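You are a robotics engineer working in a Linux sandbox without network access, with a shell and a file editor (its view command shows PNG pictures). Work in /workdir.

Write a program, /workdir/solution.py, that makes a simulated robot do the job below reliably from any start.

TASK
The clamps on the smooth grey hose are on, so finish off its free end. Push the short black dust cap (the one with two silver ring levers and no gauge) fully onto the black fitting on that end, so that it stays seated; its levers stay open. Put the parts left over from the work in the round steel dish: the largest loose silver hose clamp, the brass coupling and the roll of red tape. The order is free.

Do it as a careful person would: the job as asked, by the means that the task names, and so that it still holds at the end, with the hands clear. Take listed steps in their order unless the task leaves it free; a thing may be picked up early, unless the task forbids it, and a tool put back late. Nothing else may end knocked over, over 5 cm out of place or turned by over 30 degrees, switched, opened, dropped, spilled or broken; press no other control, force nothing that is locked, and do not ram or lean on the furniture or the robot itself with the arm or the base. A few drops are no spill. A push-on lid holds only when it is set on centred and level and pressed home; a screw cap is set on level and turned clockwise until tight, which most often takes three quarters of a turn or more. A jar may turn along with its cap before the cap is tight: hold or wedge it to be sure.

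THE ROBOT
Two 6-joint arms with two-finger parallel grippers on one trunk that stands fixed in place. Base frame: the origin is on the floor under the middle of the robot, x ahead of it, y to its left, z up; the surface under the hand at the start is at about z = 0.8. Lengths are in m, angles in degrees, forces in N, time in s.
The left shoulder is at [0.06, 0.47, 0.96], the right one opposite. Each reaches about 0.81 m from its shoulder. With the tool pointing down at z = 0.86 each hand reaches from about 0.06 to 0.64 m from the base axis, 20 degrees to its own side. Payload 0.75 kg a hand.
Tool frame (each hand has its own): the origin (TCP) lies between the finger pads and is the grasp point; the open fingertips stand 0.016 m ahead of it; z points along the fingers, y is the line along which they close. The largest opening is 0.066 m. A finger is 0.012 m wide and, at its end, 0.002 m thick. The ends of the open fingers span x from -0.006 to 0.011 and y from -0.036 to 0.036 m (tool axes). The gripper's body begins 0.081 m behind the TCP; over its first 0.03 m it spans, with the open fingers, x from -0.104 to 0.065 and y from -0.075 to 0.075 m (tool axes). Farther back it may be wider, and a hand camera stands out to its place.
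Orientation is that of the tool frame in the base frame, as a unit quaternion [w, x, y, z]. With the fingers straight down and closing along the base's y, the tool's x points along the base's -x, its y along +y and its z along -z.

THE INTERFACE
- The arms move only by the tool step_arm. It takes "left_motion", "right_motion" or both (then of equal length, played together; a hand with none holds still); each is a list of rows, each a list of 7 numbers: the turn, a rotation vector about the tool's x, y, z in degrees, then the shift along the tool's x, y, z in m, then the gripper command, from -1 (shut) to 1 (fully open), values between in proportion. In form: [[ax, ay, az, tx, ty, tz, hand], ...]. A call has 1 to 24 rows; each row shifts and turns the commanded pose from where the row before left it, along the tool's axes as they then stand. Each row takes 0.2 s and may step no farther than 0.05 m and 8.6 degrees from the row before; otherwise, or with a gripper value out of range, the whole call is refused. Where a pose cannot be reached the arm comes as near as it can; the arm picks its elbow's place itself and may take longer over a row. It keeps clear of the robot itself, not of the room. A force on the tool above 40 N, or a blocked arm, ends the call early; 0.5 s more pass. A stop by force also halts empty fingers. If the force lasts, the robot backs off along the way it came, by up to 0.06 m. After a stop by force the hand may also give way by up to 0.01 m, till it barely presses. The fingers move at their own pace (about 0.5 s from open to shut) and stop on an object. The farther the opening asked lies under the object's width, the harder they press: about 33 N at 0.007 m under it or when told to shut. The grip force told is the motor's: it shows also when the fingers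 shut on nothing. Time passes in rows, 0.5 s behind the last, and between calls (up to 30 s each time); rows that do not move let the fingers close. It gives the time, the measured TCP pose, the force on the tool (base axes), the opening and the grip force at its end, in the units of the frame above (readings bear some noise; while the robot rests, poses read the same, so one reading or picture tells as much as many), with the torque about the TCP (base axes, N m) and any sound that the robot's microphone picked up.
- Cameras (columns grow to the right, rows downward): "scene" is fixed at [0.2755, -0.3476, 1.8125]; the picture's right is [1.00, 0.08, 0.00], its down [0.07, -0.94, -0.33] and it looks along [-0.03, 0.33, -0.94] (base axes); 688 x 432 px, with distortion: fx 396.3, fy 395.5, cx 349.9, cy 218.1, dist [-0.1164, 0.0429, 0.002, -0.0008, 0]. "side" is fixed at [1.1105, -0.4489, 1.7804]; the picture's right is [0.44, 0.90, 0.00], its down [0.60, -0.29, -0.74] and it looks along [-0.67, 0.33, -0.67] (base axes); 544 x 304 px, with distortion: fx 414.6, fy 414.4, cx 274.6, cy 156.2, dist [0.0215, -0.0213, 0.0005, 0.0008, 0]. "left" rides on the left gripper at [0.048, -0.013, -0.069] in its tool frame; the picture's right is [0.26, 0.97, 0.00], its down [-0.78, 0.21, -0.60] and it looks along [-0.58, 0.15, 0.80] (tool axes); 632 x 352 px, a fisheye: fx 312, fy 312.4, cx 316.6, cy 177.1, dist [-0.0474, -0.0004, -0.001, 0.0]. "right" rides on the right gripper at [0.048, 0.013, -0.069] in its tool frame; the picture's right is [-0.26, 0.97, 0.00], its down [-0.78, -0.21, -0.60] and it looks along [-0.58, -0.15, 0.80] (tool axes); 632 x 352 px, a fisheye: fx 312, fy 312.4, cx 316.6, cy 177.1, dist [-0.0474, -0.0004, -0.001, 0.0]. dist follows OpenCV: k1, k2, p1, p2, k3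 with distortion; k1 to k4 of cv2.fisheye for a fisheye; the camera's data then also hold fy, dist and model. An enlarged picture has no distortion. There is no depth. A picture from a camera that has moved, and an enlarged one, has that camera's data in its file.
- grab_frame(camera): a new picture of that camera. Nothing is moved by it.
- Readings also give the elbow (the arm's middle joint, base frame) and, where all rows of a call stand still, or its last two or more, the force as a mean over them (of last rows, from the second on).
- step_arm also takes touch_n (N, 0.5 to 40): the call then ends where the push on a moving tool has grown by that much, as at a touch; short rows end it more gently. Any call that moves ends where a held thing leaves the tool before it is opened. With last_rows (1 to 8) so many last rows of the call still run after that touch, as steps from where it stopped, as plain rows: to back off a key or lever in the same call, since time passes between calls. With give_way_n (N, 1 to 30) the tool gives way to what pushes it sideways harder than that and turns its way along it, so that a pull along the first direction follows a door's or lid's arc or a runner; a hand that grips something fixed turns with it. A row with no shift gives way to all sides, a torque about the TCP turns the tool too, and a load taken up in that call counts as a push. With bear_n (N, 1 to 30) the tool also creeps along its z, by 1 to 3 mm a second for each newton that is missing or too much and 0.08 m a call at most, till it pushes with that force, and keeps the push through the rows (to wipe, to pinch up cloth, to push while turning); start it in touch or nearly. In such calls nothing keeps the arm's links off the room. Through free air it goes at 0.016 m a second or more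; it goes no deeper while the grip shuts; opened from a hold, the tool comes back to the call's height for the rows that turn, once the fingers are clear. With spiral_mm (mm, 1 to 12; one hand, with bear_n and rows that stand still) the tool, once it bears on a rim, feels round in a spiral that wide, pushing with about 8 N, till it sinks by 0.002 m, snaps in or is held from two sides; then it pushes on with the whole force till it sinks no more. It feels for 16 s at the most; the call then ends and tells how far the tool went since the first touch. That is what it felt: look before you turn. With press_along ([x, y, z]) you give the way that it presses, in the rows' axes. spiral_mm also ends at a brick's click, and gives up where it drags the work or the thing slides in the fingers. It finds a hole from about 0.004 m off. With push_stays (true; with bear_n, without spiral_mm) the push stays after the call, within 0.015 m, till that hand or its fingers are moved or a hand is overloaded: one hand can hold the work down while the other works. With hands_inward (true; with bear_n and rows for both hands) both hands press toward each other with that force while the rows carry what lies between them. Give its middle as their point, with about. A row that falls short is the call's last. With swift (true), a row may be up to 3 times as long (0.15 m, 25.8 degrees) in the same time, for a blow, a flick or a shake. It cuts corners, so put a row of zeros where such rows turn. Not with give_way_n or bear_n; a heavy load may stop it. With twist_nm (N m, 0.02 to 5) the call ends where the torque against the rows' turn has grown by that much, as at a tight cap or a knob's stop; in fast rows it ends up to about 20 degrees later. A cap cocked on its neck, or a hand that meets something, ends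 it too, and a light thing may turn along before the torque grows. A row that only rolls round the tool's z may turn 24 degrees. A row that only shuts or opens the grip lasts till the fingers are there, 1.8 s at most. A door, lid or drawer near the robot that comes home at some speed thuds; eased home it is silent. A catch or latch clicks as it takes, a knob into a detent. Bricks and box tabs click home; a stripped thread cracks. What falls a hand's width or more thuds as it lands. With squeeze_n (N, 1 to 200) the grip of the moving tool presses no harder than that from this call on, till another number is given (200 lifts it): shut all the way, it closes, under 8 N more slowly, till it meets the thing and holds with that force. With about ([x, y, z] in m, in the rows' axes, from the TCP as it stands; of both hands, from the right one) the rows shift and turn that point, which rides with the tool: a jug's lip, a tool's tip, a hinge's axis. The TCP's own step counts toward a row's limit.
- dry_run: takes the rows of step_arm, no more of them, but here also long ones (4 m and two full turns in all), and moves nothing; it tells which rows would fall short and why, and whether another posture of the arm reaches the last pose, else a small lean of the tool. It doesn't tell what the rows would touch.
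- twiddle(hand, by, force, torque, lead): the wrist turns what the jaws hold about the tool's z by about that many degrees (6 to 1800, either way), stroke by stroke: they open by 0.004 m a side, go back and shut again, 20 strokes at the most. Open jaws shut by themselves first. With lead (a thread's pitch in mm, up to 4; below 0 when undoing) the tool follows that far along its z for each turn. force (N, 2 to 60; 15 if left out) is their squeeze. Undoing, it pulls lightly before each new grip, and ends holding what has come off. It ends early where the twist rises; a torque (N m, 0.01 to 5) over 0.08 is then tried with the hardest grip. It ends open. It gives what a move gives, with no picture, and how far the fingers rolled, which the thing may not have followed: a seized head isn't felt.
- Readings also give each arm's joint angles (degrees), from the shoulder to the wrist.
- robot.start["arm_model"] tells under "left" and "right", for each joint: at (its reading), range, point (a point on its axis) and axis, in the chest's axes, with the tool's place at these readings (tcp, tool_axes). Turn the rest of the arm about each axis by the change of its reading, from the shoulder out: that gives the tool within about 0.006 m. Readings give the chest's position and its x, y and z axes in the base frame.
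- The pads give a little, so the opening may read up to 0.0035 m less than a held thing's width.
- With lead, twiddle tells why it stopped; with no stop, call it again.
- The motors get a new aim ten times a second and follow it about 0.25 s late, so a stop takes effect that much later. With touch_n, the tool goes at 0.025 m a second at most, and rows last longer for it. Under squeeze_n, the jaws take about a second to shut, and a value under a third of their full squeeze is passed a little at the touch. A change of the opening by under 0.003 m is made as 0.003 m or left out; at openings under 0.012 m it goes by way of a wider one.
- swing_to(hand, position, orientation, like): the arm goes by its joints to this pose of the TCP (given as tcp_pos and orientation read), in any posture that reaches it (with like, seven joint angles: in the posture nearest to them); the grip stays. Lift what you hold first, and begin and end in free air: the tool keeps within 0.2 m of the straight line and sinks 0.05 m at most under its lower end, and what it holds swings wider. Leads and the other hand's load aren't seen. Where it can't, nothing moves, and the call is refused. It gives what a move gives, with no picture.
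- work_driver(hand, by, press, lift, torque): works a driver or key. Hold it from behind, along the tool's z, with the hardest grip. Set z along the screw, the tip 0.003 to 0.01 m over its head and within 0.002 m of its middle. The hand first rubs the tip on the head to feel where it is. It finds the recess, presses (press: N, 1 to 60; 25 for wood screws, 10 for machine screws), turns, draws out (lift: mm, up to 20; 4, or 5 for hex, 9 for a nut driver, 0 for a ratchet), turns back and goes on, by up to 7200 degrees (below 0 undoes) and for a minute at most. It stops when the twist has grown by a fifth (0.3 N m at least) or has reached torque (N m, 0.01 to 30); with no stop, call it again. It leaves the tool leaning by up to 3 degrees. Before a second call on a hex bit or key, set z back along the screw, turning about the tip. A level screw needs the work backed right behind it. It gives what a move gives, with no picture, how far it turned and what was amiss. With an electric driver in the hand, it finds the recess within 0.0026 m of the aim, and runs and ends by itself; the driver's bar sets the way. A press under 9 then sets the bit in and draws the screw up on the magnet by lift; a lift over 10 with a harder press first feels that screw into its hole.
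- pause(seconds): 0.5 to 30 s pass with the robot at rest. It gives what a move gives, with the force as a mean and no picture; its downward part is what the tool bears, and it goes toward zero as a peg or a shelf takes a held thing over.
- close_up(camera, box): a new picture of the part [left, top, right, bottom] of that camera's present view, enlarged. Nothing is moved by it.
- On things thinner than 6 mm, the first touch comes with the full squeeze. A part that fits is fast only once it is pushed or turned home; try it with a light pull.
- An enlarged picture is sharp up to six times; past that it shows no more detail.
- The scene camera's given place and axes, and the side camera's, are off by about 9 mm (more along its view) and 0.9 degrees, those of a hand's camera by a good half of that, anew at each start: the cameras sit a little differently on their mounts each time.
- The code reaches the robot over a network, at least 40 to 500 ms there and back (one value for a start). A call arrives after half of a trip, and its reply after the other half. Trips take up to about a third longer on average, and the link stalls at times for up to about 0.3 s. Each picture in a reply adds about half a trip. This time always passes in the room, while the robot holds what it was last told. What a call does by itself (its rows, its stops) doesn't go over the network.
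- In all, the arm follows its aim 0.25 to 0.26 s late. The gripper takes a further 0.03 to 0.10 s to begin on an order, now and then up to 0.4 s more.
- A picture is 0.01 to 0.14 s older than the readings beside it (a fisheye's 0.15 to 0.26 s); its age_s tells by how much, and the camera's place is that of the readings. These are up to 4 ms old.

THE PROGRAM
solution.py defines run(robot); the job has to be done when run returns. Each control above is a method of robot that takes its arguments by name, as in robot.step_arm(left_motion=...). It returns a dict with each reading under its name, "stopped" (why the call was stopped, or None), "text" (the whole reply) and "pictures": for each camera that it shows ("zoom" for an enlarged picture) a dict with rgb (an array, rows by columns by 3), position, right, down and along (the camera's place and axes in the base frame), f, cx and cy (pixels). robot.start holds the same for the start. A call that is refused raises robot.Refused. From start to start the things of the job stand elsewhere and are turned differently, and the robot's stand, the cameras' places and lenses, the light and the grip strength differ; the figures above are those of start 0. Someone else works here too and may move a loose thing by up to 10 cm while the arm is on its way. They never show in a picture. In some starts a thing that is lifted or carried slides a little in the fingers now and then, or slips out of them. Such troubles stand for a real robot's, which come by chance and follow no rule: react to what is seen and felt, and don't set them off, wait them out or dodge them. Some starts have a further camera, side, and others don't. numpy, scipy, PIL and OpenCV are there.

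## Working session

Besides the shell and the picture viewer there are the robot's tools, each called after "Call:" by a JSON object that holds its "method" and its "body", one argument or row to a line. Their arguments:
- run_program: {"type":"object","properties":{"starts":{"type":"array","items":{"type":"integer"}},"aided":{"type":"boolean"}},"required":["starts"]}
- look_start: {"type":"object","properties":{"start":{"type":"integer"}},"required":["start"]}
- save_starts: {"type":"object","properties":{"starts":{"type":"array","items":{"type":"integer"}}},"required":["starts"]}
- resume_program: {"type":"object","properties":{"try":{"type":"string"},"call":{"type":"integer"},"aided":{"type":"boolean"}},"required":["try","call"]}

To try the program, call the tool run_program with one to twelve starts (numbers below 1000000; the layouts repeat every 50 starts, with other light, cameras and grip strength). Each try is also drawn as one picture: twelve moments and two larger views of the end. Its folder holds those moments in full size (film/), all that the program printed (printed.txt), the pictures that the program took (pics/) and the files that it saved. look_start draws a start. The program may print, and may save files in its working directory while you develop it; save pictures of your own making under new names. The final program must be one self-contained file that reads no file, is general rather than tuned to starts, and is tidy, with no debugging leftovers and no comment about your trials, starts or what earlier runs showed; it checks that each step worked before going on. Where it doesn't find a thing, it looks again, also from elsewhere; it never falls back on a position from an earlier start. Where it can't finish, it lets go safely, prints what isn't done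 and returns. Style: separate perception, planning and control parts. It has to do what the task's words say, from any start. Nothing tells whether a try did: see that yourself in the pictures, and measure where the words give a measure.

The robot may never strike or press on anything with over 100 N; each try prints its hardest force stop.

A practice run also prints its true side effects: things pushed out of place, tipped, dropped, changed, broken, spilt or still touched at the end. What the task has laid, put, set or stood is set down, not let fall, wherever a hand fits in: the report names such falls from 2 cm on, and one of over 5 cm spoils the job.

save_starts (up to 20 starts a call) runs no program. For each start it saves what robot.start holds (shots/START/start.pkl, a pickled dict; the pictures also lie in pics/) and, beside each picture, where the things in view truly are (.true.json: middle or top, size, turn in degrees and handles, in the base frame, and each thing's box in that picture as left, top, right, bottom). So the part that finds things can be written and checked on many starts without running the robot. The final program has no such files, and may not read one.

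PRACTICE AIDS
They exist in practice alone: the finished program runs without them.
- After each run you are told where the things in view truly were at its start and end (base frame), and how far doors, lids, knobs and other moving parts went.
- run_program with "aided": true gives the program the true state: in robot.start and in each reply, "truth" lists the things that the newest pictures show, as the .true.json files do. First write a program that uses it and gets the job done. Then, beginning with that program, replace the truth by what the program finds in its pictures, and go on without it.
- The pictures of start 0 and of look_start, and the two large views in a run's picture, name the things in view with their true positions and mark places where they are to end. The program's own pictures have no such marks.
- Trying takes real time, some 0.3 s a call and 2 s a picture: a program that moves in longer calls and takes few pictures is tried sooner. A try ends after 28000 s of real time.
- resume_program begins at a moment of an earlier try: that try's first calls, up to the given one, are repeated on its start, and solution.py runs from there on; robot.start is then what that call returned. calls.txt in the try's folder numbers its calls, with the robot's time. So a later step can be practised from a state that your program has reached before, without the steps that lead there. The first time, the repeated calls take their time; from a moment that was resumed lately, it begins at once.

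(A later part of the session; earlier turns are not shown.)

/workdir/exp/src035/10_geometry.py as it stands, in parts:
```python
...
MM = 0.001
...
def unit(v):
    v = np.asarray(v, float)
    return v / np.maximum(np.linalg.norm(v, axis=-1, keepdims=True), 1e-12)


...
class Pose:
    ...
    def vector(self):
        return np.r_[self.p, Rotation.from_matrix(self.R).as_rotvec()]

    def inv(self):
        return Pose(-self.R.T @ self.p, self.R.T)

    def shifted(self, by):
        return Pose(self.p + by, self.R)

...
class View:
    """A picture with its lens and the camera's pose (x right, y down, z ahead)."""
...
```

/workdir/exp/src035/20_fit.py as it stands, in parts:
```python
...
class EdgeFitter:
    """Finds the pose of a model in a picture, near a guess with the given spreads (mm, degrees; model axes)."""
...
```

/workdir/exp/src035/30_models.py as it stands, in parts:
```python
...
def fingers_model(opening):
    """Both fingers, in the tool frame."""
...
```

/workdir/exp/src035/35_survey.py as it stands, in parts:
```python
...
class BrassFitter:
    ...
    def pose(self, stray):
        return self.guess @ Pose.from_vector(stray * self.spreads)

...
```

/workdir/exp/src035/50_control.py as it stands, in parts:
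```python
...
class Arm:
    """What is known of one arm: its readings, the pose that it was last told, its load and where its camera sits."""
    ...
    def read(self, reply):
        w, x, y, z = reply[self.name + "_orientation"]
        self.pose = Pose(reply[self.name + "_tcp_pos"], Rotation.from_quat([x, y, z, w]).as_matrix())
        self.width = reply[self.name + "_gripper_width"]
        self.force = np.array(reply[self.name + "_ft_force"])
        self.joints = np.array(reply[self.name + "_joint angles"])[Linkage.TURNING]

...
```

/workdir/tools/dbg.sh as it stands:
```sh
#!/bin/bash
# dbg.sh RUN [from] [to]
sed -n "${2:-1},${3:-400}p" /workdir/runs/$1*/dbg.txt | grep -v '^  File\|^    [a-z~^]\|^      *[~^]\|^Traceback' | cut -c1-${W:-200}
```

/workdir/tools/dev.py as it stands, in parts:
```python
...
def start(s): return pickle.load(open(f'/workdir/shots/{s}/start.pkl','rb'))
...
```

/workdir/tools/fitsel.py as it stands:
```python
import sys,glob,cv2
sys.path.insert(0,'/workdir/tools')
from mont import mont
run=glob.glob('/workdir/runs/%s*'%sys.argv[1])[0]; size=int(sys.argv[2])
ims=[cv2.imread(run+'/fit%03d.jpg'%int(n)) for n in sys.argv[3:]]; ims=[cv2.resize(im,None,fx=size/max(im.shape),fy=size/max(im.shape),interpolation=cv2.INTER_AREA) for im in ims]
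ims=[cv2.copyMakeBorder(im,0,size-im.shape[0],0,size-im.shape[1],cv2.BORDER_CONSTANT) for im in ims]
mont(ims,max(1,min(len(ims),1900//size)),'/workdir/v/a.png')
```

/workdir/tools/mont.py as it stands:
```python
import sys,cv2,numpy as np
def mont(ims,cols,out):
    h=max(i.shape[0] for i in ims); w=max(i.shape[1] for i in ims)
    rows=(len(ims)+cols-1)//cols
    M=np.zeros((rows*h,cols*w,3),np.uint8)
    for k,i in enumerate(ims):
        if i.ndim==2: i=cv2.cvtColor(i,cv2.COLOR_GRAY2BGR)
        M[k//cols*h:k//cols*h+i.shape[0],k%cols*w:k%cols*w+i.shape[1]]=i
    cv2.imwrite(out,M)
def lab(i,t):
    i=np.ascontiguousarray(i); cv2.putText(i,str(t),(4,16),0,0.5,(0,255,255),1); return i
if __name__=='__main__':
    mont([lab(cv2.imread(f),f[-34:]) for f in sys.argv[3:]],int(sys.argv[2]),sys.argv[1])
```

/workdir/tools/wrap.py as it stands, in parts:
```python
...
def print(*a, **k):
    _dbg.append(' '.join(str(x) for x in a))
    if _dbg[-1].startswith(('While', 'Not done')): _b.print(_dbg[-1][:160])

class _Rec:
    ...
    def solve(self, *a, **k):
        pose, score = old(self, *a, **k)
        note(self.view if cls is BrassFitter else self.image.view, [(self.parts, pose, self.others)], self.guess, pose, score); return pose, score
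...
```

```bash
cd /workdir; python3 tools/fitsel.py 037_start233 420 10 11 12 13 18 22; cat src/30_models.py | sed -n 1,75p; cat src/38_kinds.py
```

```text
# ---------------------------------------------------------------------------
# Perception: the shapes of the things (mm)
# ---------------------------------------------------------------------------

def cap_model():
    """Origin in the middle of the mouth, x out of it, the open levers along y."""
    parts = [Lathe([(0, 13.45, 0.6), (0, 17.5), (-0.2, 17.85, 0.5), (-0.5, 18), (-34, 18), (-36, 17.1, 0.5),
                    (-37, 14.9), (-37, 0), (-27.3, 0), (-27.3, 12.3), (-1.85, 12.3)]),
             block((-48, -1.2, -8.4), (-37, 1.2, 8.4), weight=0.7)]
    bar = [(-1.55, -3.5), (-1, -4.1), (1, -4.1), (1.55, -3.5), (1.55, 3.5), (1, 4.1), (-1, 4.1), (-1.55, 3.5)]
    wire = [(0.65 * np.cos(a), 8 + 0.65 * np.sin(a)) for a in np.radians(np.arange(0, 360, 60))]
    for side in (Pose(), Pose(R=turn((1, 0, 0), 180))):
        parts += [block((-17.4, 16.6, 5.3), (-4.5, 25.1, 7.6), side, weight=0.7),
                  block((-17.4, 16.6, -7.6), (-4.5, 25.1, -5.3), side, weight=0.7),
                  disc(-8.7, 8.7, 1.0, side @ upright_at(-11, 20.55), crease=1.0, weight=2.0),
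                  disc(-4.6, 4.6, 4.95, side @ upright_at(-14.15, 23.3), crease=0.3),
                  Prism([(0, *p) for p in bar], [(39.1, *p) for p in bar],
                        side @ frame(mm(-6.8, 21.3, 0), heading(50.1)), ends=False),
                  Lathe(wire, side @ upright_at(22.9, 44.7), weight=0.6)]
    return parts


def fitting_model():
    """Origin at the plug's tip, x out of it; with the two clamps and the hose's end."""
    parts = [Lathe([(0, 8.1, 0.7), (0, 10.8, 0.5), (-3, 12.05), (-8.45, 12.05, 0.7), (-10.4, 10.1), (-12.4, 9.1),
                    (-14.4, 9.1), (-16.4, 10.1), (-18.4, 12.05, 0.6), (-25.9, 12.05, 0.4), (-27, 14.3),
                    (-29.7, 15.45), (-30.8, 15.45), (-33.5, 14.3), (-34.7, 11.5), (-34.7, 11.2), (-68, 11.2),
                    (-68, 0), (-20, 0), (-20, 8.1)]),
             Lathe([(-35.3, 11.2), (-35.3, 11.95, 1.0), (-46.6, 11.95, 1.0), (-46.6, 11.2)], weight=1.3),
             Lathe([(-50.7, 9), (-50.7, 13.6, 1.0), (-61.8, 13.6, 1.0), (-61.8, 9)], Pose(mm(0, 1.65, -0.5)))]
    for roll, x, y in ((-14, -56.3, 19.5), (-105, -41, 17.2)):
        screw = Pose(R=turn((1, 0, 0), roll)) @ upright_at(x, y)
        parts += [disc(8.2, 13.8, 4.5, screw, crease=0.5, weight=0.7), disc(-6.7, 8.2, 4.4, screw, weight=0.5)]
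    return parts


def tape_model():
    """Like the other loose things, it has its origin on the bench under its middle."""
    return [Lathe([(19, 17.1, 1.0), (19, 20.2, 1.0), (19, 31, 0.8), (0, 31), (0, 17.1)], upright_at(0, 0))]


def coupling_model():
    """The hull of its two nuts, along x."""
    parts = []
    for end, radius, step in ((25.2, 15.3, 60), (26, 13.8, 30)):
        section = [(radius * np.cos(a), 13.5 + radius * np.sin(a)) for a in np.radians(np.arange(30, 390, step))]
        parts.append(Prism([(-end, *p) for p in section], [(end, *p) for p in section]))
    return parts


def clamp_model():
    """The screw lies on the side of x."""
    screw = frame(mm(24, 0, 5.5), (0, 1, 0))
    return [Lathe([(11, 19.2, 1.0), (11, 20, 1.0), (0, 20), (0, 19.2)], upright_at(0, 0)),
            disc(-8, 8, 4.6, screw, crease=0.5), disc(12, 18, 4.3, screw, crease=0.5)]


def dish_model():
    return [Lathe([(42, 73.5), (42, 75), (0, 66), (0, 0), (11, 0), (11, 63.5, 1.0)], upright_at(0, 0))]


def fingers_model(opening):
    """Both fingers, in the tool frame."""
    parts = []
    for s in (1, -1):
        at = Pose((0, s * opening / 2, 0))
        root = [(-23.4, s * 5.4, -42), (18.7, s * 5.4, -42), (18.7, s * 26.8, -42), (-23.4, s * 26.8, -42)]
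        tip = [(-3.2, 0, 17), (6.8, 0, 17), (6.8, s * 2, 17), (-3.2, s * 2, 17)]
        window = [((0.8, s * 1.6, -1), (x, s * 5, -38)) for x in (-12, 8.3)]
        parts += [Prism(root, tip, at, crease=0.3, ends=False), Marks(window, at),
                  disc(5.4, 28, 12, at @ frame(mm(20, 0, -59), (0, s, 0)), weight=0),
                  block((-28, s * 5.6, -70), (20, s * 28, -42), at, weight=0)]
    return parts


@dataclass(eq=False)
class Kind:
    """A thing of the job. Its footprint lists upright cylinders (x, y, radius, top), in mm."""

    name: str
    parts: list
    looks: Pattern
    footprint: list
    least_match: float
    least_fit: float
    rest: Pose = Pose()
    fitter: type = EdgeFitter
    yaw_spread: float = 1.0

    def cylinders(self, pose):
        table = np.array(self.footprint) * MM
        foot = pose.p[2] - self.rest.p[2]
        return np.column_stack([pose(table[:, :3] * (1, 1, 0))[:, :2], table[:, 2], foot + table[:, 3]])


TAPE = Kind("red tape", tape_model(), TAPE_LOOKS, [(0, 0, 31, 19)], 0.6, 0.35)
COUPLING = Kind("brass coupling", coupling_model(), COUPLING_LOOKS, [(x, 0, 17, 27) for x in (-13, 0, 13)], 0.6, 0.4,
                fitter=BrassFitter, yaw_spread=7)
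CLAMP = Kind("wide clamp", clamp_model(), CLAMP_LOOKS, [(0, 0, 21, 11), (24, -3, 6, 11), (24, 13, 6, 11)], 0.55, 0.33,
             yaw_spread=10)
DISH = Kind("dish", dish_model(), DISH_LOOKS, [(0, 0, 75, 42)], 0.56, 0.3)
CAP = Kind("dust cap", cap_model(), CAP_LOOKS,
           [(-12, 0, 27, 36), (-32, 0, 19, 36)] + [(x, s * y, r, 23) for s in (1, -1)
                                                   for x, y, r in ((3, 33, 9), (21, 46, 11))],
           0.62, 0.28, rest=Pose(mm(0, 0, 18)), yaw_spread=5)
FITTING = Kind("hose fitting", fitting_model(), FITTING_LOOKS, [(-15, 0, 18, 35), (-50, 0, 26, 45), (-100, 0, 30, 60)],
               0.7, 0.3, rest=frame(mm(0, 0, 21), (1, 0, 0.09)), yaw_spread=6)
LEFTOVERS = (COUPLING, CLAMP, TAPE)
KINDS = (DISH, FITTING, CAP, *LEFTOVERS)
```

View /workdir/v/a.png

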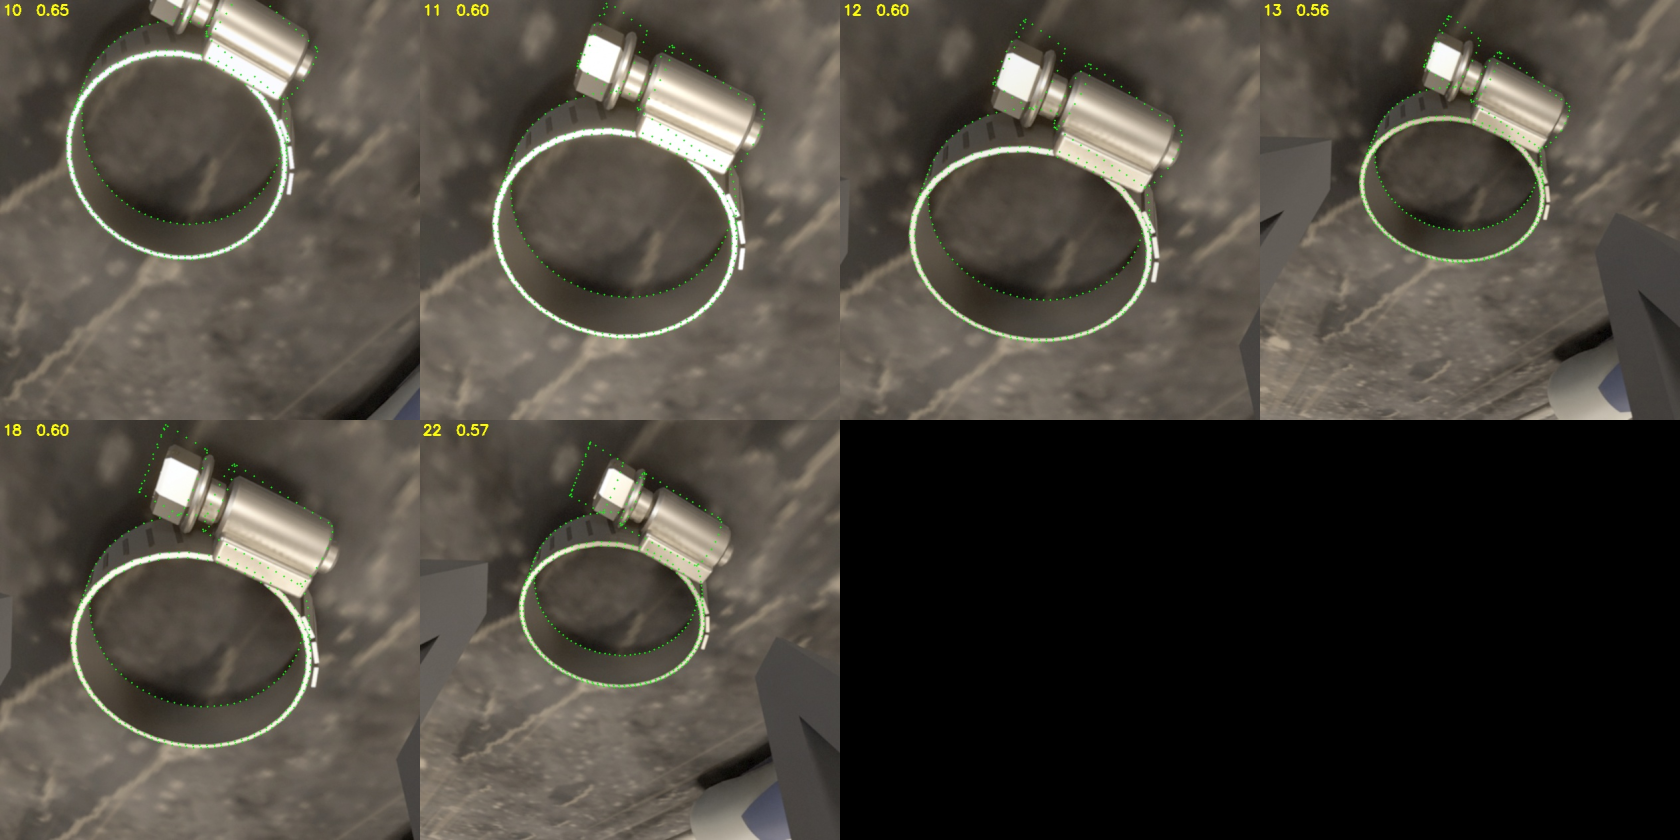

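```bash
cd /workdir; W=170 tools/dbg.sh 037_start233 | head -24; python3 tools/fitsel.py 037_start233 800 1 2; for r in runs/03[4-7]_*; do echo -n "${r:5} "; grep -h '  fit[12] ' $r/dbg.txt | sed 's/.*score \([0-9.]*\) moved \(\[[^]]*\]\).*/\1 \2/' | tr '\n' ' '; echo; done
```

```text
  fit1  score 0.24 moved [ 9.2 -7.1 -0.6] [-0.3 -0.2 -1.1] at [0.335 0.077 1.027] yaw -178.9 pitch 0.3
  fit2  score 0.51 moved [-5.2 -4.5  3.7] [ 0.6 -0.1  0.2] at [ 0.324 -0.159  1.023] yaw 179.8 pitch 0.5
[2] look_round [coupling dish fitting] [coupling clamp tape cap]
     [6] search: {dish: 0.98, fitting: 0.9, cap: 0.96, coupling: 1.0, clamp: 0.87, tape: 1.0} dish(0.425 0.193 0.800 y0 p0) fitting(0.505 -0.292 0.821 y136 p5) cap(0.391 
[6] stow coupling
[6] inspect L coupling
     [8] spot: {coupling: 0.98, cap: 0.85, clamp: 0.38, tape: 0.76}(0.343 -0.030 0.800 y170 p0)
  fit3  score 0.55 moved [ 16.4 -49.5   0. ] [2.4 0.3 1.9] at [0.335 0.022 0.8  ] yaw 171.9 pitch -0.3
  fit4  score 0.28 moved [  5.5 -18.5   0.6] [1.8 0.9 2.4] at [0.333 0.041 0.8  ] yaw 174.4 pitch -1.0
  fit5  score 0.64 moved [ 16.9 -39.1  11.1] [ 2.3  0.9 -5.8] at [0.324 0.063 0.809] yaw 166.2 pitch -1.5
  fit6  score 0.96 moved [ 0.9  0.6 -1.9] [-0.7 -0.6 -0.1] at [0.323 0.063 0.808] yaw 166.1 pitch -0.9
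     [21] close_on: L p[0.307 0.068 0.83 ] off[-1. -0. -5.] w28.1 q[60. 28. 97. -5. 46. 50.] s0.445 lean 10 twist 46 err [0.6 0.  0.9] fz7
  fit7  score 0.66 moved [ 7.7  3.9 10.4] [ 1.9  0.7 -0. ] at [0.433 0.197 0.81 ] yaw 0.0 pitch -0.7
     [30] lower: True(0.458 0.179 0.847 y-120 p-8)[ 0.5 -3.   3.5]
     [31] let_go: L p[0.458 0.175 0.851] off[ -1.   6. -14.] w40.0 q[ 40.  35.  78.  -9.  67. 103.] s0.504
     [32] put_in_dish: coupling(0.033 -0.003 0.828 y-120 p0)
  fit8  score 0.67 moved [ 0.3  0.1 -0.2] [ 0.3 -0.5 -0. ] at [0.433 0.197 0.81 ] yaw -0.0 pitch -0.2
  fit9  score 0.87 moved [ -8.7 -10.1  -4. ] [-0.   1.3  2.5] at [0.462 0.206 0.824] yaw -117.8 pitch -1.1
     [36] look_in_dish: coupling(0.029 0.009 0.824 y-118 p-1)
[36] stow clamp
[36] inspect L clamp
     [38] spot: {clamp: 0.87, cap: 0.54}(0.489 0.040 0.800 y90 p0)
  fit10  score 0.65 moved [ 3.   4.4 10.7] [ 0.  -1.7 -3.1] at [0.484 0.043 0.811] yaw 86.9 pitch 1.7
  fit11  score 0.60 moved [-1.4 -0.7 -0.3] [-0.  -0.1  0.9] at [0.485 0.042 0.81 ] yaw 87.8 pitch 1.8
034_start118 0.42 [-2.8  0.8  0.8] 0.53 [ 1.6  1.7 -8.9] 
034_start119 0.46 [-1.7 -1.3  2.7] 0.56 [ 1.3  1.6 -5.1] 
034_start121 0.45 [-3.1 -2.6  3.2] 0.58 [ 2.  -2.6  0.5] 
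034_start122 0.48 [ 0.6 -3.5 -0.6] 0.53 [ 4.   4.8 -4. ] 
034_start126 0.43 [-0.7 -4.1  3. ] 0.47 [-3.2 -3.4  2.8] 
034_start127 0.43 [-1.8 -4.5  5.6] 0.51 [ 5.8 -6.7 -3.7] 
034_start130 0.43 [4.3 2.5 7.8] 0.47 [ 0.9 -0.4  0.8] 
034_start132 0.47 [1.2 2.3 0.1] 0.58 [-3.1 -0.6 -2.4] 
034_start135 0.48 [-2.9  1.7 -2.7] 0.59 [ 1.3 -1.8 -6.2] 
034_start137 0.42 [-0.5 -1.9  5.1] 0.50 [-0.8 -6.1 -1.5] 
034_start138 0.45 [ 4.3 -7.7 -3.6] 0.49 [ 2.9 -1.8 10. ] 
034_start139 0.39 [-0.3 -2.1 -0.3] 0.50 [ 1.6 -3.2  3. ] 
035_start118 0.42 [-2.8  0.8  0.8] 0.54 [ 1.6  1.7 -8.9] 
035_start120 0.48 [-0.3 -3.9 -2.6] 0.52 [ 3.   2.7 -7.5] 
035_start121 0.45 [-3.1 -2.6  3.2] 0.58 [ 2.  -2.6  0.5] 
035_start132 0.47 [1.2 2.3 0.1] 0.58 [-3.1 -0.6 -2.4] 
036_start101 0.46 [ 0.2  2.8 -1.7] 0.54 [-4.1  1.6  5.3] 
036_start106 0.42 [-7.2  0.9 10.1] 0.56 [-1.4 -1.2  5.9] 
036_start107 0.41 [-3.8  1.7  7.4] 0.51 [ 3.3  1.9 -2.5] 
036_start109 0.48 [-0.8  1.2 -2.5] 0.53 [ 0.5  1.  -0.1] 
036_start110 0.48 [ 5.1  1.1 -5.2] 0.50 [-2.6  2.5  0.2] 
036_start118 0.42 [-2.8  0.8  0.8] 0.53 [ 1.6  1.7 -8.9] 
036_start124 0.45 [-0.9 -0.4 -0.4] 0.49 [ 2.2 -3.1  0.3] 
036_start128 0.38 [-1.8  2.7  4.8] 0.51 [ 1.9 -6.9  2.2] 
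036_start136 0.46 [ 3.6 -2.  -2.5] 0.55 [ 2.  -1.9  1.8] 
037_start202 0.49 [  5.1  -1.4 -10. ] 0.51 [ 8.   0.1 -6.8] 
037_start205 0.42 [-3.4 -2.   3.2] 0.48 [ 2.8 -0.9 -2. ] 
037_start208 0.40 [-10.7   2.6   7.3] 0.55 [ 1.1 -7.   5.4] 
037_start211 0.43 [-5.2  2.6  3.3] 0.51 [ 3.1  1.2 -3.3] 
037_start214 0.45 [ 8.7  0.3 -9.4] 0.54 [ 0.1 -0.1  4.2] 
037_start217 0.43 [ 5.5 -3.5  2.9] 0.55 [ 2.  -5.   1.7] 
037_start223 0.46 [-2.8  0.2 11.1] 0.51 [-2.1  3.  -4. ] 
037_start225 0.46 [1.4 1.6 3.9] 0.52 [-0.1  0.7  2.4] 
037_start231 0.50 [ 3.2 -1.9 -0.4] 0.53 [-0.9 -0.6  2.4] 
037_start233 0.24 [ 9.2 -7.1 -0.6] 0.51 [-5.2 -4.5  3.7] 
```

View /workdir/v/a.png

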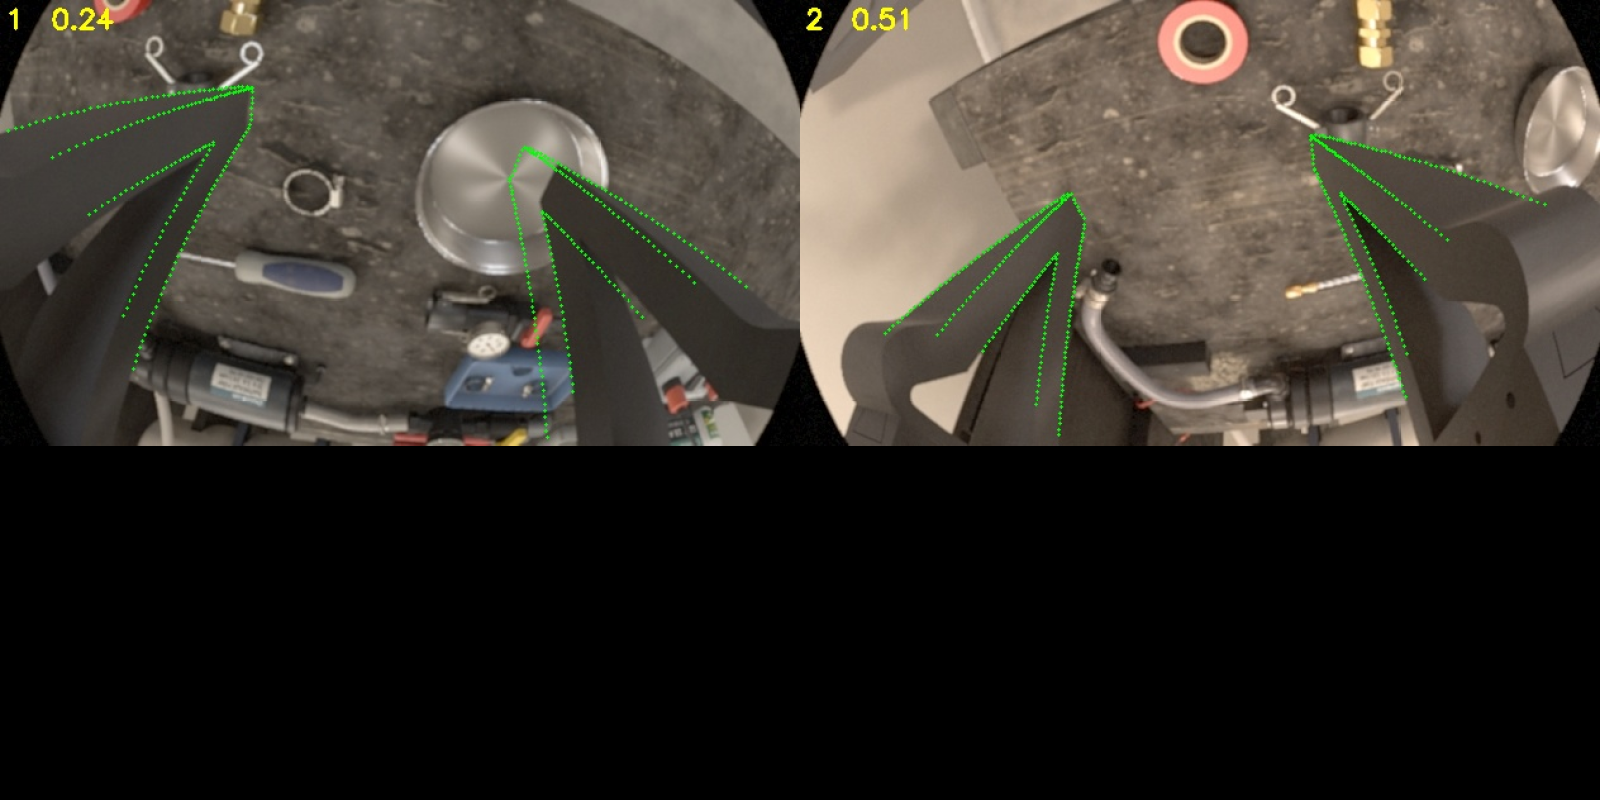

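```bash
cd /workdir; sed -n '/^class EdgeFitter/,/^class BrassFitter/p' src/20_fit.py; ls shots | wc -l; ls runs/*/pics/000_left.png | wc -l; cat tools/dev.py | head -40
```

```text
class EdgeFitter:
    """Finds the pose of a model in a picture, near a guess with the given spreads (mm, degrees; model axes)."""

    def __init__(self, parts, view, guess, spreads, others=()):
        self.parts, self.image, self.guess, self.others = parts, EdgeImage(view), guess, others
        self.spreads = in_units(spreads)

    def outline(self, pose):
        return Outline(self.parts, pose, self.image.view, self.others)

    def stray(self, pose):
        return (self.guess.inv() @ pose).vector() / self.spreads

    def refine(self, pose, reaches):
        """Pulls the pose onto edges within shrinking reaches (mm); gives it with the share of edges met."""
        view, score = self.image.view, 0.0
        for reach in reaches:
            outline = self.outline(pose)
            if len(outline.points) < 20:
                return pose, 0.0
            scale = view.scale(pose(outline.points.mean(0)))
            for _ in range(3):
                pixels, normals, offsets, worth = self.image.match(outline, pose, reach * MM)
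                nudged = [pose @ Pose.from_vector(1e-5 * axis) for axis in np.eye(6)]
                rates = np.column_stack([np.sum((view.project(p(outline.points)) - pixels) * normals, 1)
                                         for p in nudged]) / 1e-5
                noise, step = max(0.3 * reach * MM * scale, 0.6), np.zeros(6)
                for _ in range(4):
                    weights = worth * outline.weights / (1 + ((offsets - rates @ step) / noise) ** 2) ** 2
                    weighted = rates.T * weights / (4 * noise ** 2)
                    step = np.linalg.solve(weighted @ rates + np.diag(self.spreads ** -2.0),
                                           weighted @ offsets - self.stray(pose) / self.spreads)
                pose = pose @ Pose.from_vector(step)
            met = worth * np.exp(-((offsets - rates @ step) / max(0.25 * MM * scale, 1.0)) ** 2)
            score = float(met @ outline.weights / outline.weights.sum())
        return pose, score

    def rough(self, count, blur):
        """The likeliest poses of a sweep over the spreads, judged by blurred edges (mm)."""
        view, rng = self.image.view, np.random.default_rng(0)
        outline = self.outline(self.guess)
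        if len(outline.points) < 20:
            return []
        middle = self.guess(outline.points.mean(0))
        scale, sight = view.scale(middle), unit(middle - view.pose.p)
        field = self.image.direction_field(0.25 * blur * MM * scale, max(blur * MM * scale, 1.0))
        reach = 2.5 * self.spreads[:3].max() * scale
        steps = np.linspace(-reach, reach, 2 * int(min(reach / (blur * MM * scale), 20) + 1) + 1)
        shifts = np.stack(np.meshgrid(steps, steps), -1).reshape(-1, 2)
        across = view.rays(view.project(middle) + shifts) * np.linalg.norm(middle - view.pose.p)
        moves = view.pose.p + across - middle
        penalty = 0.004 * np.sum((moves @ self.guess.R / self.spreads[:3]) ** 2, 1)
        depth_spread = np.linalg.norm(sight @ self.guess.R * self.spreads[:3])
        few = slice(None, None, max(1, len(outline.points) // 220))
        found = []
        for trial in range(60):
            jitter = rng.normal(size=4) * (trial > 0)
            pose = (self.guess @ Pose.from_vector(np.r_[0, 0, 0, jitter[1:] * self.spreads[3:]])).shifted(
                sight * jitter[0] * depth_spread)
            pixels, normals = (a[few] for a in outline.in_picture(pose, view))
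            c, s = normals.T
            doubled = np.column_stack([c * c - s * s, 2 * c * s]) * outline.weights[few, None]
            scores = np.einsum("snc,nc->s", sample(field, shifts[:, None] + pixels), doubled)
            scores = scores / outline.weights[few].sum() - penalty
            best = int(np.argmax(scores))
            found.append((scores[best], pose.shifted(moves[best])))
        return [pose for _, pose in sorted(found, key=lambda f: -f[0])[:count]]

    def solve(self, count=6):
        """The best pose and its score."""
        blur = max(1.0, self.spreads[:3].max() / (6 * MM))
        starts = [self.guess] + self.rough(count, blur)
        results = [self.refine(pose, (2.5 * blur, 1.3 * blur, 0.7)) for pose in starts]
        pose, _ = max(results, key=lambda r: r[1] - 0.002 * np.sum(self.stray(r[0]) ** 2))
        return self.refine(pose, (0.7, 0.45))
40
64
import sys,glob,json,pickle,os
sys.path.insert(0,'/workdir/tools')
from mont import mont,lab
for _f in sorted(glob.glob('/workdir/src/[0-8]*.py')): exec(compile(open(_f).read(),_f,'exec'))
np.set_printoptions(precision=4,suppress=True,linewidth=170)
def start(s): return pickle.load(open(f'/workdir/shots/{s}/start.pkl','rb'))
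def truth(s,cam='*'):
    T={}
    for f in glob.glob(f'/workdir/shots/{s}/pics/000_{cam}.true.json'):
        for t in json.load(open(f))['things']: T[t['name']]=t
    return T
def loadpic(f):
    d=json.load(open(f[:-4]+'.json')); d['rgb']=cv2.imread(f)[...,::-1].copy(); return d
def ortho(v,x0,x1,y0,y1,z,res=0.001,grid=0.05):
    # picture up = +x, left = +y
    xs=np.arange(x1,x0,-res); ys=np.arange(y1,y0,-res)
    P=np.stack(np.broadcast_arrays(xs[:,None],ys[None,:],z),-1)
    im=sample(v.rgb,v.project(P))[...,::-1].copy()
    im=(255*(im/255.)**0.6).astype(np.uint8)
    if grid:
        for x in np.arange(np.ceil(x0/grid)*grid,x1,grid):
            for y in np.arange(np.ceil(y0/grid)*grid,y1,grid):
                cv2.circle(im,(int(round((y1-y)/res)),int(round((x1-x)/res))),1,(0,255,0),-1)
            cv2.putText(im,'%.2f'%x,(0,int((x1-x)/res)),0,0.35,(0,255,0))
        for y in np.arange(np.ceil(y0/grid)*grid,y1,grid*2): cv2.putText(im,'%.2f'%y,(int((y1-y)/res)-12,im.shape[0]-3),0,0.35,(0,255,0))
    return im
def gam(im,g=0.7): return (255*(im/255.)**g).astype(np.uint8)
def sheet(fs,cols,size,out='/workdir/v/a.png',g=0.7):
    ims=[]
    for f in fs:
        im=cv2.imread(f); k=size/im.shape[1]
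        ims.append(lab(cv2.resize(gam(im,g),None,fx=k,fy=k,interpolation=cv2.INTER_AREA),f.split('/')[-3][-9:]+' '+f.split('/')[-1][:-4]))
    mont(ims,cols,out)
def overlay(view,items,g=0.6,k=1):
    im=gam(view.rgb[...,::-1],g).copy()
    if k!=1: im=cv2.resize(im,None,fx=k,fy=k,interpolation=cv2.INTER_CUBIC if k>1 else cv2.INTER_AREA)
    for j,it in enumerate(items):
        parts,pose=it[:2]; o=Outline(parts,pose,view,it[2] if len(it)>2 else ())
        for p in view.project(pose(o.points)):
            cv2.circle(im,(int(round((p[0]+.5)*k-.5)),int(round((p[1]+.5)*k-.5))),0 if k<1 else 1,[(0,255,0),(255,100,255),(255,255,0)][j%3],-1)
```

```bash
cd /workdir; cat > exp/cal.py <<'EOF'
exec(open('/workdir/tools/dev.py').read())
import time
def starts():
    seen=set()
    for d in sorted(glob.glob('runs/*_start*'),reverse=True):
        n=int(d.split('start')[1].split('_')[0])
        if n in seen or n<40 or not os.path.exists(d+'/pics/000_left.png') or not os.path.exists(d+'/log.pkl'): continue
        s=pickle.load(open(d+'/log.pkl','rb'))[0][2]
        if s['clock']>0: continue
        seen.add(n)
        for c in ('left','right'): s['pictures'][c]['rgb']=cv2.imread(d+'/pics/000_%s.png'%c)[...,::-1].copy()
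        yield n,s
    for n in range(40): yield n,start(n)
if __name__=='__main__':
  out=[]
  for n,s in starts():
    for c in ('left','right'):
        arm=Arm(c,s); view=View(s['pictures'][c]); parts=fingers_model(arm.width)
        sight=unit(arm.pose.p-view.pose.p); res=[]; t=time.time()
        for d in (0,-10,10):
            p,sc=EdgeFitter(parts,view,arm.pose.shifted(d*MM*sight),(4,3,4.5,.5,.5,.5)).solve(8)
            res.append((sc,(arm.pose.inv()@p).vector()))
        b=max(res,key=lambda r:r[0]); out.append((n,c=='left',b[0],*b[1]))
        dev=np.linalg.norm(b[1][:3]-res[0][1][:3])*1000
        if dev>1 or b[0]<0.38: print(n,c,'%.1fs'%(time.time()-t),' | '.join('%.2f %s'%(sc,np.round(v[:3]*1000,1)) for sc,v in res))
  out=np.array(out); np.save('exp/cal.npy',out)
  for k in (1,0):
    o=out[out[:,1]==k]; print(len(o),'score',o[:,2].min(),o[:,2].mean(),'mean',o[:,3:6].mean(0)*1000,'sd',o[:,3:6].std(0)*1000,np.degrees(o[:,6:].std(0)))
    w,v=np.linalg.eigh(np.cov(o[:,3:6].T)); print(np.sqrt(w)*1000,v[:,2])
EOF
time python3 exp/cal.py
```

```text
233 left 1.8s 0.24 [ 9.2 -7.1 -0.6] | 0.46 [ 13.   -3.8 -13.3] | 0.17 [3.7 7.  5.1]
67 right 1.7s 0.34 [-3.6 -5.6  2.8] | 0.29 [-1.9 -5.7 -4.7] | 0.54 [-6.1 -7.6  7.1]
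35 right 1.8s 0.31 [-5.5 -2.7  8.4] | 0.27 [-1.2 -4.5 -6.4] | 0.50 [-8.  -4.9 13.2]
85 score 0.38242241174344727 0.4515517953660035 mean [ 0.8415 -0.5664  0.2628] sd [4.2096 2.9626 4.9592] [0.2848 0.2609 0.3068]
[2.7784 3.1696 5.8253] [-0.6011  0.0662  0.7964]
85 score 0.41966158158804795 0.5279321851525333 mean [-0.0607 -0.7958 -0.3545] sd [3.9025 3.0216 4.8539] [0.2794 0.2919 0.2914]
[2.7648 3.0566 5.6128] [-0.5396 -0.1913  0.8199]
real	5m8.696s
user	5m24.701s
sys	0m12.111s
```

```bash
cd /workdir; cat > exp/sh.py <<'EOF'
import glob,pickle,numpy as np
for d in sorted(glob.glob('runs/0[23]*_start*')):
    if int(d[5:8])<24 or '037_start233' in d: continue
    try: L=pickle.load(open(d+'/log.pkl','rb'))
    except: continue
    for a in ('left','right'):
        prev=1
        S=[(i,k,r) for i,(n,k,r) in enumerate(L) if n=='step_arm' and a+'_motion' in k]
        for j,(i,k,r) in enumerate(S[:-1]):
            g=k[a+'_motion'][-1][6]
            if g==-1 and prev>-1 and S[j+1][1][a+'_motion'][-1][6]>-1:
                print(d[5:],a,i,'w',r[a+'_gripper_width'],'before F',S[j-1][2][a+'_ft_force'],'F',r[a+'_ft_force'],'z',r[a+'_tcp_pos'],r['stopped'])
            prev=g
EOF
python3 exp/sh.py
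```

```text
024_start24 right 226 w 0.026 before F [-2.8, 0.5, -2.5] F [5.9, 2.8, -0.7] z [0.4831, -0.3385, 0.8247] None
024_start25 right 202 w 0.0257 before F [0.1, -0.9, -1.6] F [-0.1, -0.1, 1.1] z [0.535, -0.3319, 0.8256] None
024_start34 right 234 w 0.026 before F [-12.7, -4.5, -1.4] F [-4.9, -2.4, 0.2] z [0.5358, -0.3387, 0.8262] None
024_start9 right 228 w 0.0259 before F [18.7, 8.6, -3.7] F [10.8, 4.0, 0.5] z [0.4885, -0.3388, 0.8286] None
025_start25 right 202 w 0.0257 before F [0.1, -0.9, -1.6] F [-0.1, -0.1, 1.1] z [0.535, -0.3319, 0.8256] None
026_start25 right 202 w 0.0257 before F [0.1, -0.9, -1.6] F [-0.1, -0.1, 1.1] z [0.535, -0.3319, 0.8256] None
027_start34 right 234 w 0.026 before F [-12.7, -4.5, -1.4] F [-4.9, -2.4, 0.2] z [0.5358, -0.3387, 0.8262] None
028_start25 right 202 w 0.0257 before F [0.1, -0.9, -1.6] F [-0.1, -0.1, 1.1] z [0.535, -0.3319, 0.8256] None
029_start24 right 22 w 0.0279 before F [-3.0, -1.3, 4.5] F [-5.1, -9.2, 3.6] z [0.2955, -0.0453, 0.8154] None
029_start24 right 33 w 0.0281 before F [1.8, 5.0, 6.1] F [3.6, 9.6, 9.2] z [0.2949, -0.0459, 0.8174] None
029_start24 right 44 w 0.0291 before F [1.5, 4.9, 6.4] F [-5.6, -8.7, 5.1] z [0.2935, -0.0456, 0.819] None
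029_start24 right 70 w 0.0274 before F [-8.1, -13.9, 4.4] F [-6.9, -11.5, 4.0] z [0.2948, -0.047, 0.8209] None
029_start8 right 306 w 0.0262 before F [3.7, 3.5, 5.5] F [12.5, 6.4, 8.9] z [0.5365, -0.2842, 0.8245] None
030_start12 right 173 w 0.0266 before F [6.2, 2.3, -7.0] F [11.0, 4.3, -0.2] z [0.536, -0.2889, 0.828] None
030_start4 right 166 w 0.0262 before F [3.0, 2.3, 4.4] F [-3.8, -1.4, 3.7] z [0.4891, -0.2825, 0.827] None
031_start67 right 159 w 0.0262 before F [3.2, 1.7, 4.7] F [-9.3, -3.1, 4.1] z [0.5391, -0.2805, 0.8235] None
031_start67 right 170 w 0.0258 before F [-16.8, -8.7, 1.9] F [-10.7, -3.6, 2.4] z [0.5402, -0.2828, 0.8261] None
031_start67 right 182 w 0.026 before F [-17.1, -8.9, 2.3] F [-17.8, -7.6, 2.1] z [0.5413, -0.2852, 0.826] None
031_start67 right 206 w 0.026 before F [2.2, 2.4, 4.8] F [4.2, 3.2, 5.5] z [0.5417, -0.2882, 0.8244] None
031_start67 right 218 w 0.0258 before F [-17.6, -9.2, 1.2] F [1.3, 0.0, 4.9] z [0.5435, -0.2904, 0.8256] None
031_start67 right 230 w 0.0258 before F [-17.9, -8.2, 2.2] F [-4.9, -2.7, 4.7] z [0.5423, -0.2916, 0.8269] None
031_start67 right 257 w 0.026 before F [-2.7, -1.3, 4.1] F [-13.5, -7.3, 2.8] z [0.5423, -0.2948, 0.8263] None
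031_start67 right 279 w 0.0258 before F [-3.9, -1.7, -6.3] F [-3.1, -1.1, 0.0] z [0.5422, -0.2919, 0.8269] None
031_start81 right 511 w 0.037 before F [-0.6, 1.2, 0.1] F [0.2, 1.0, -0.4] z [0.5416, -0.353, 0.8249] None
```

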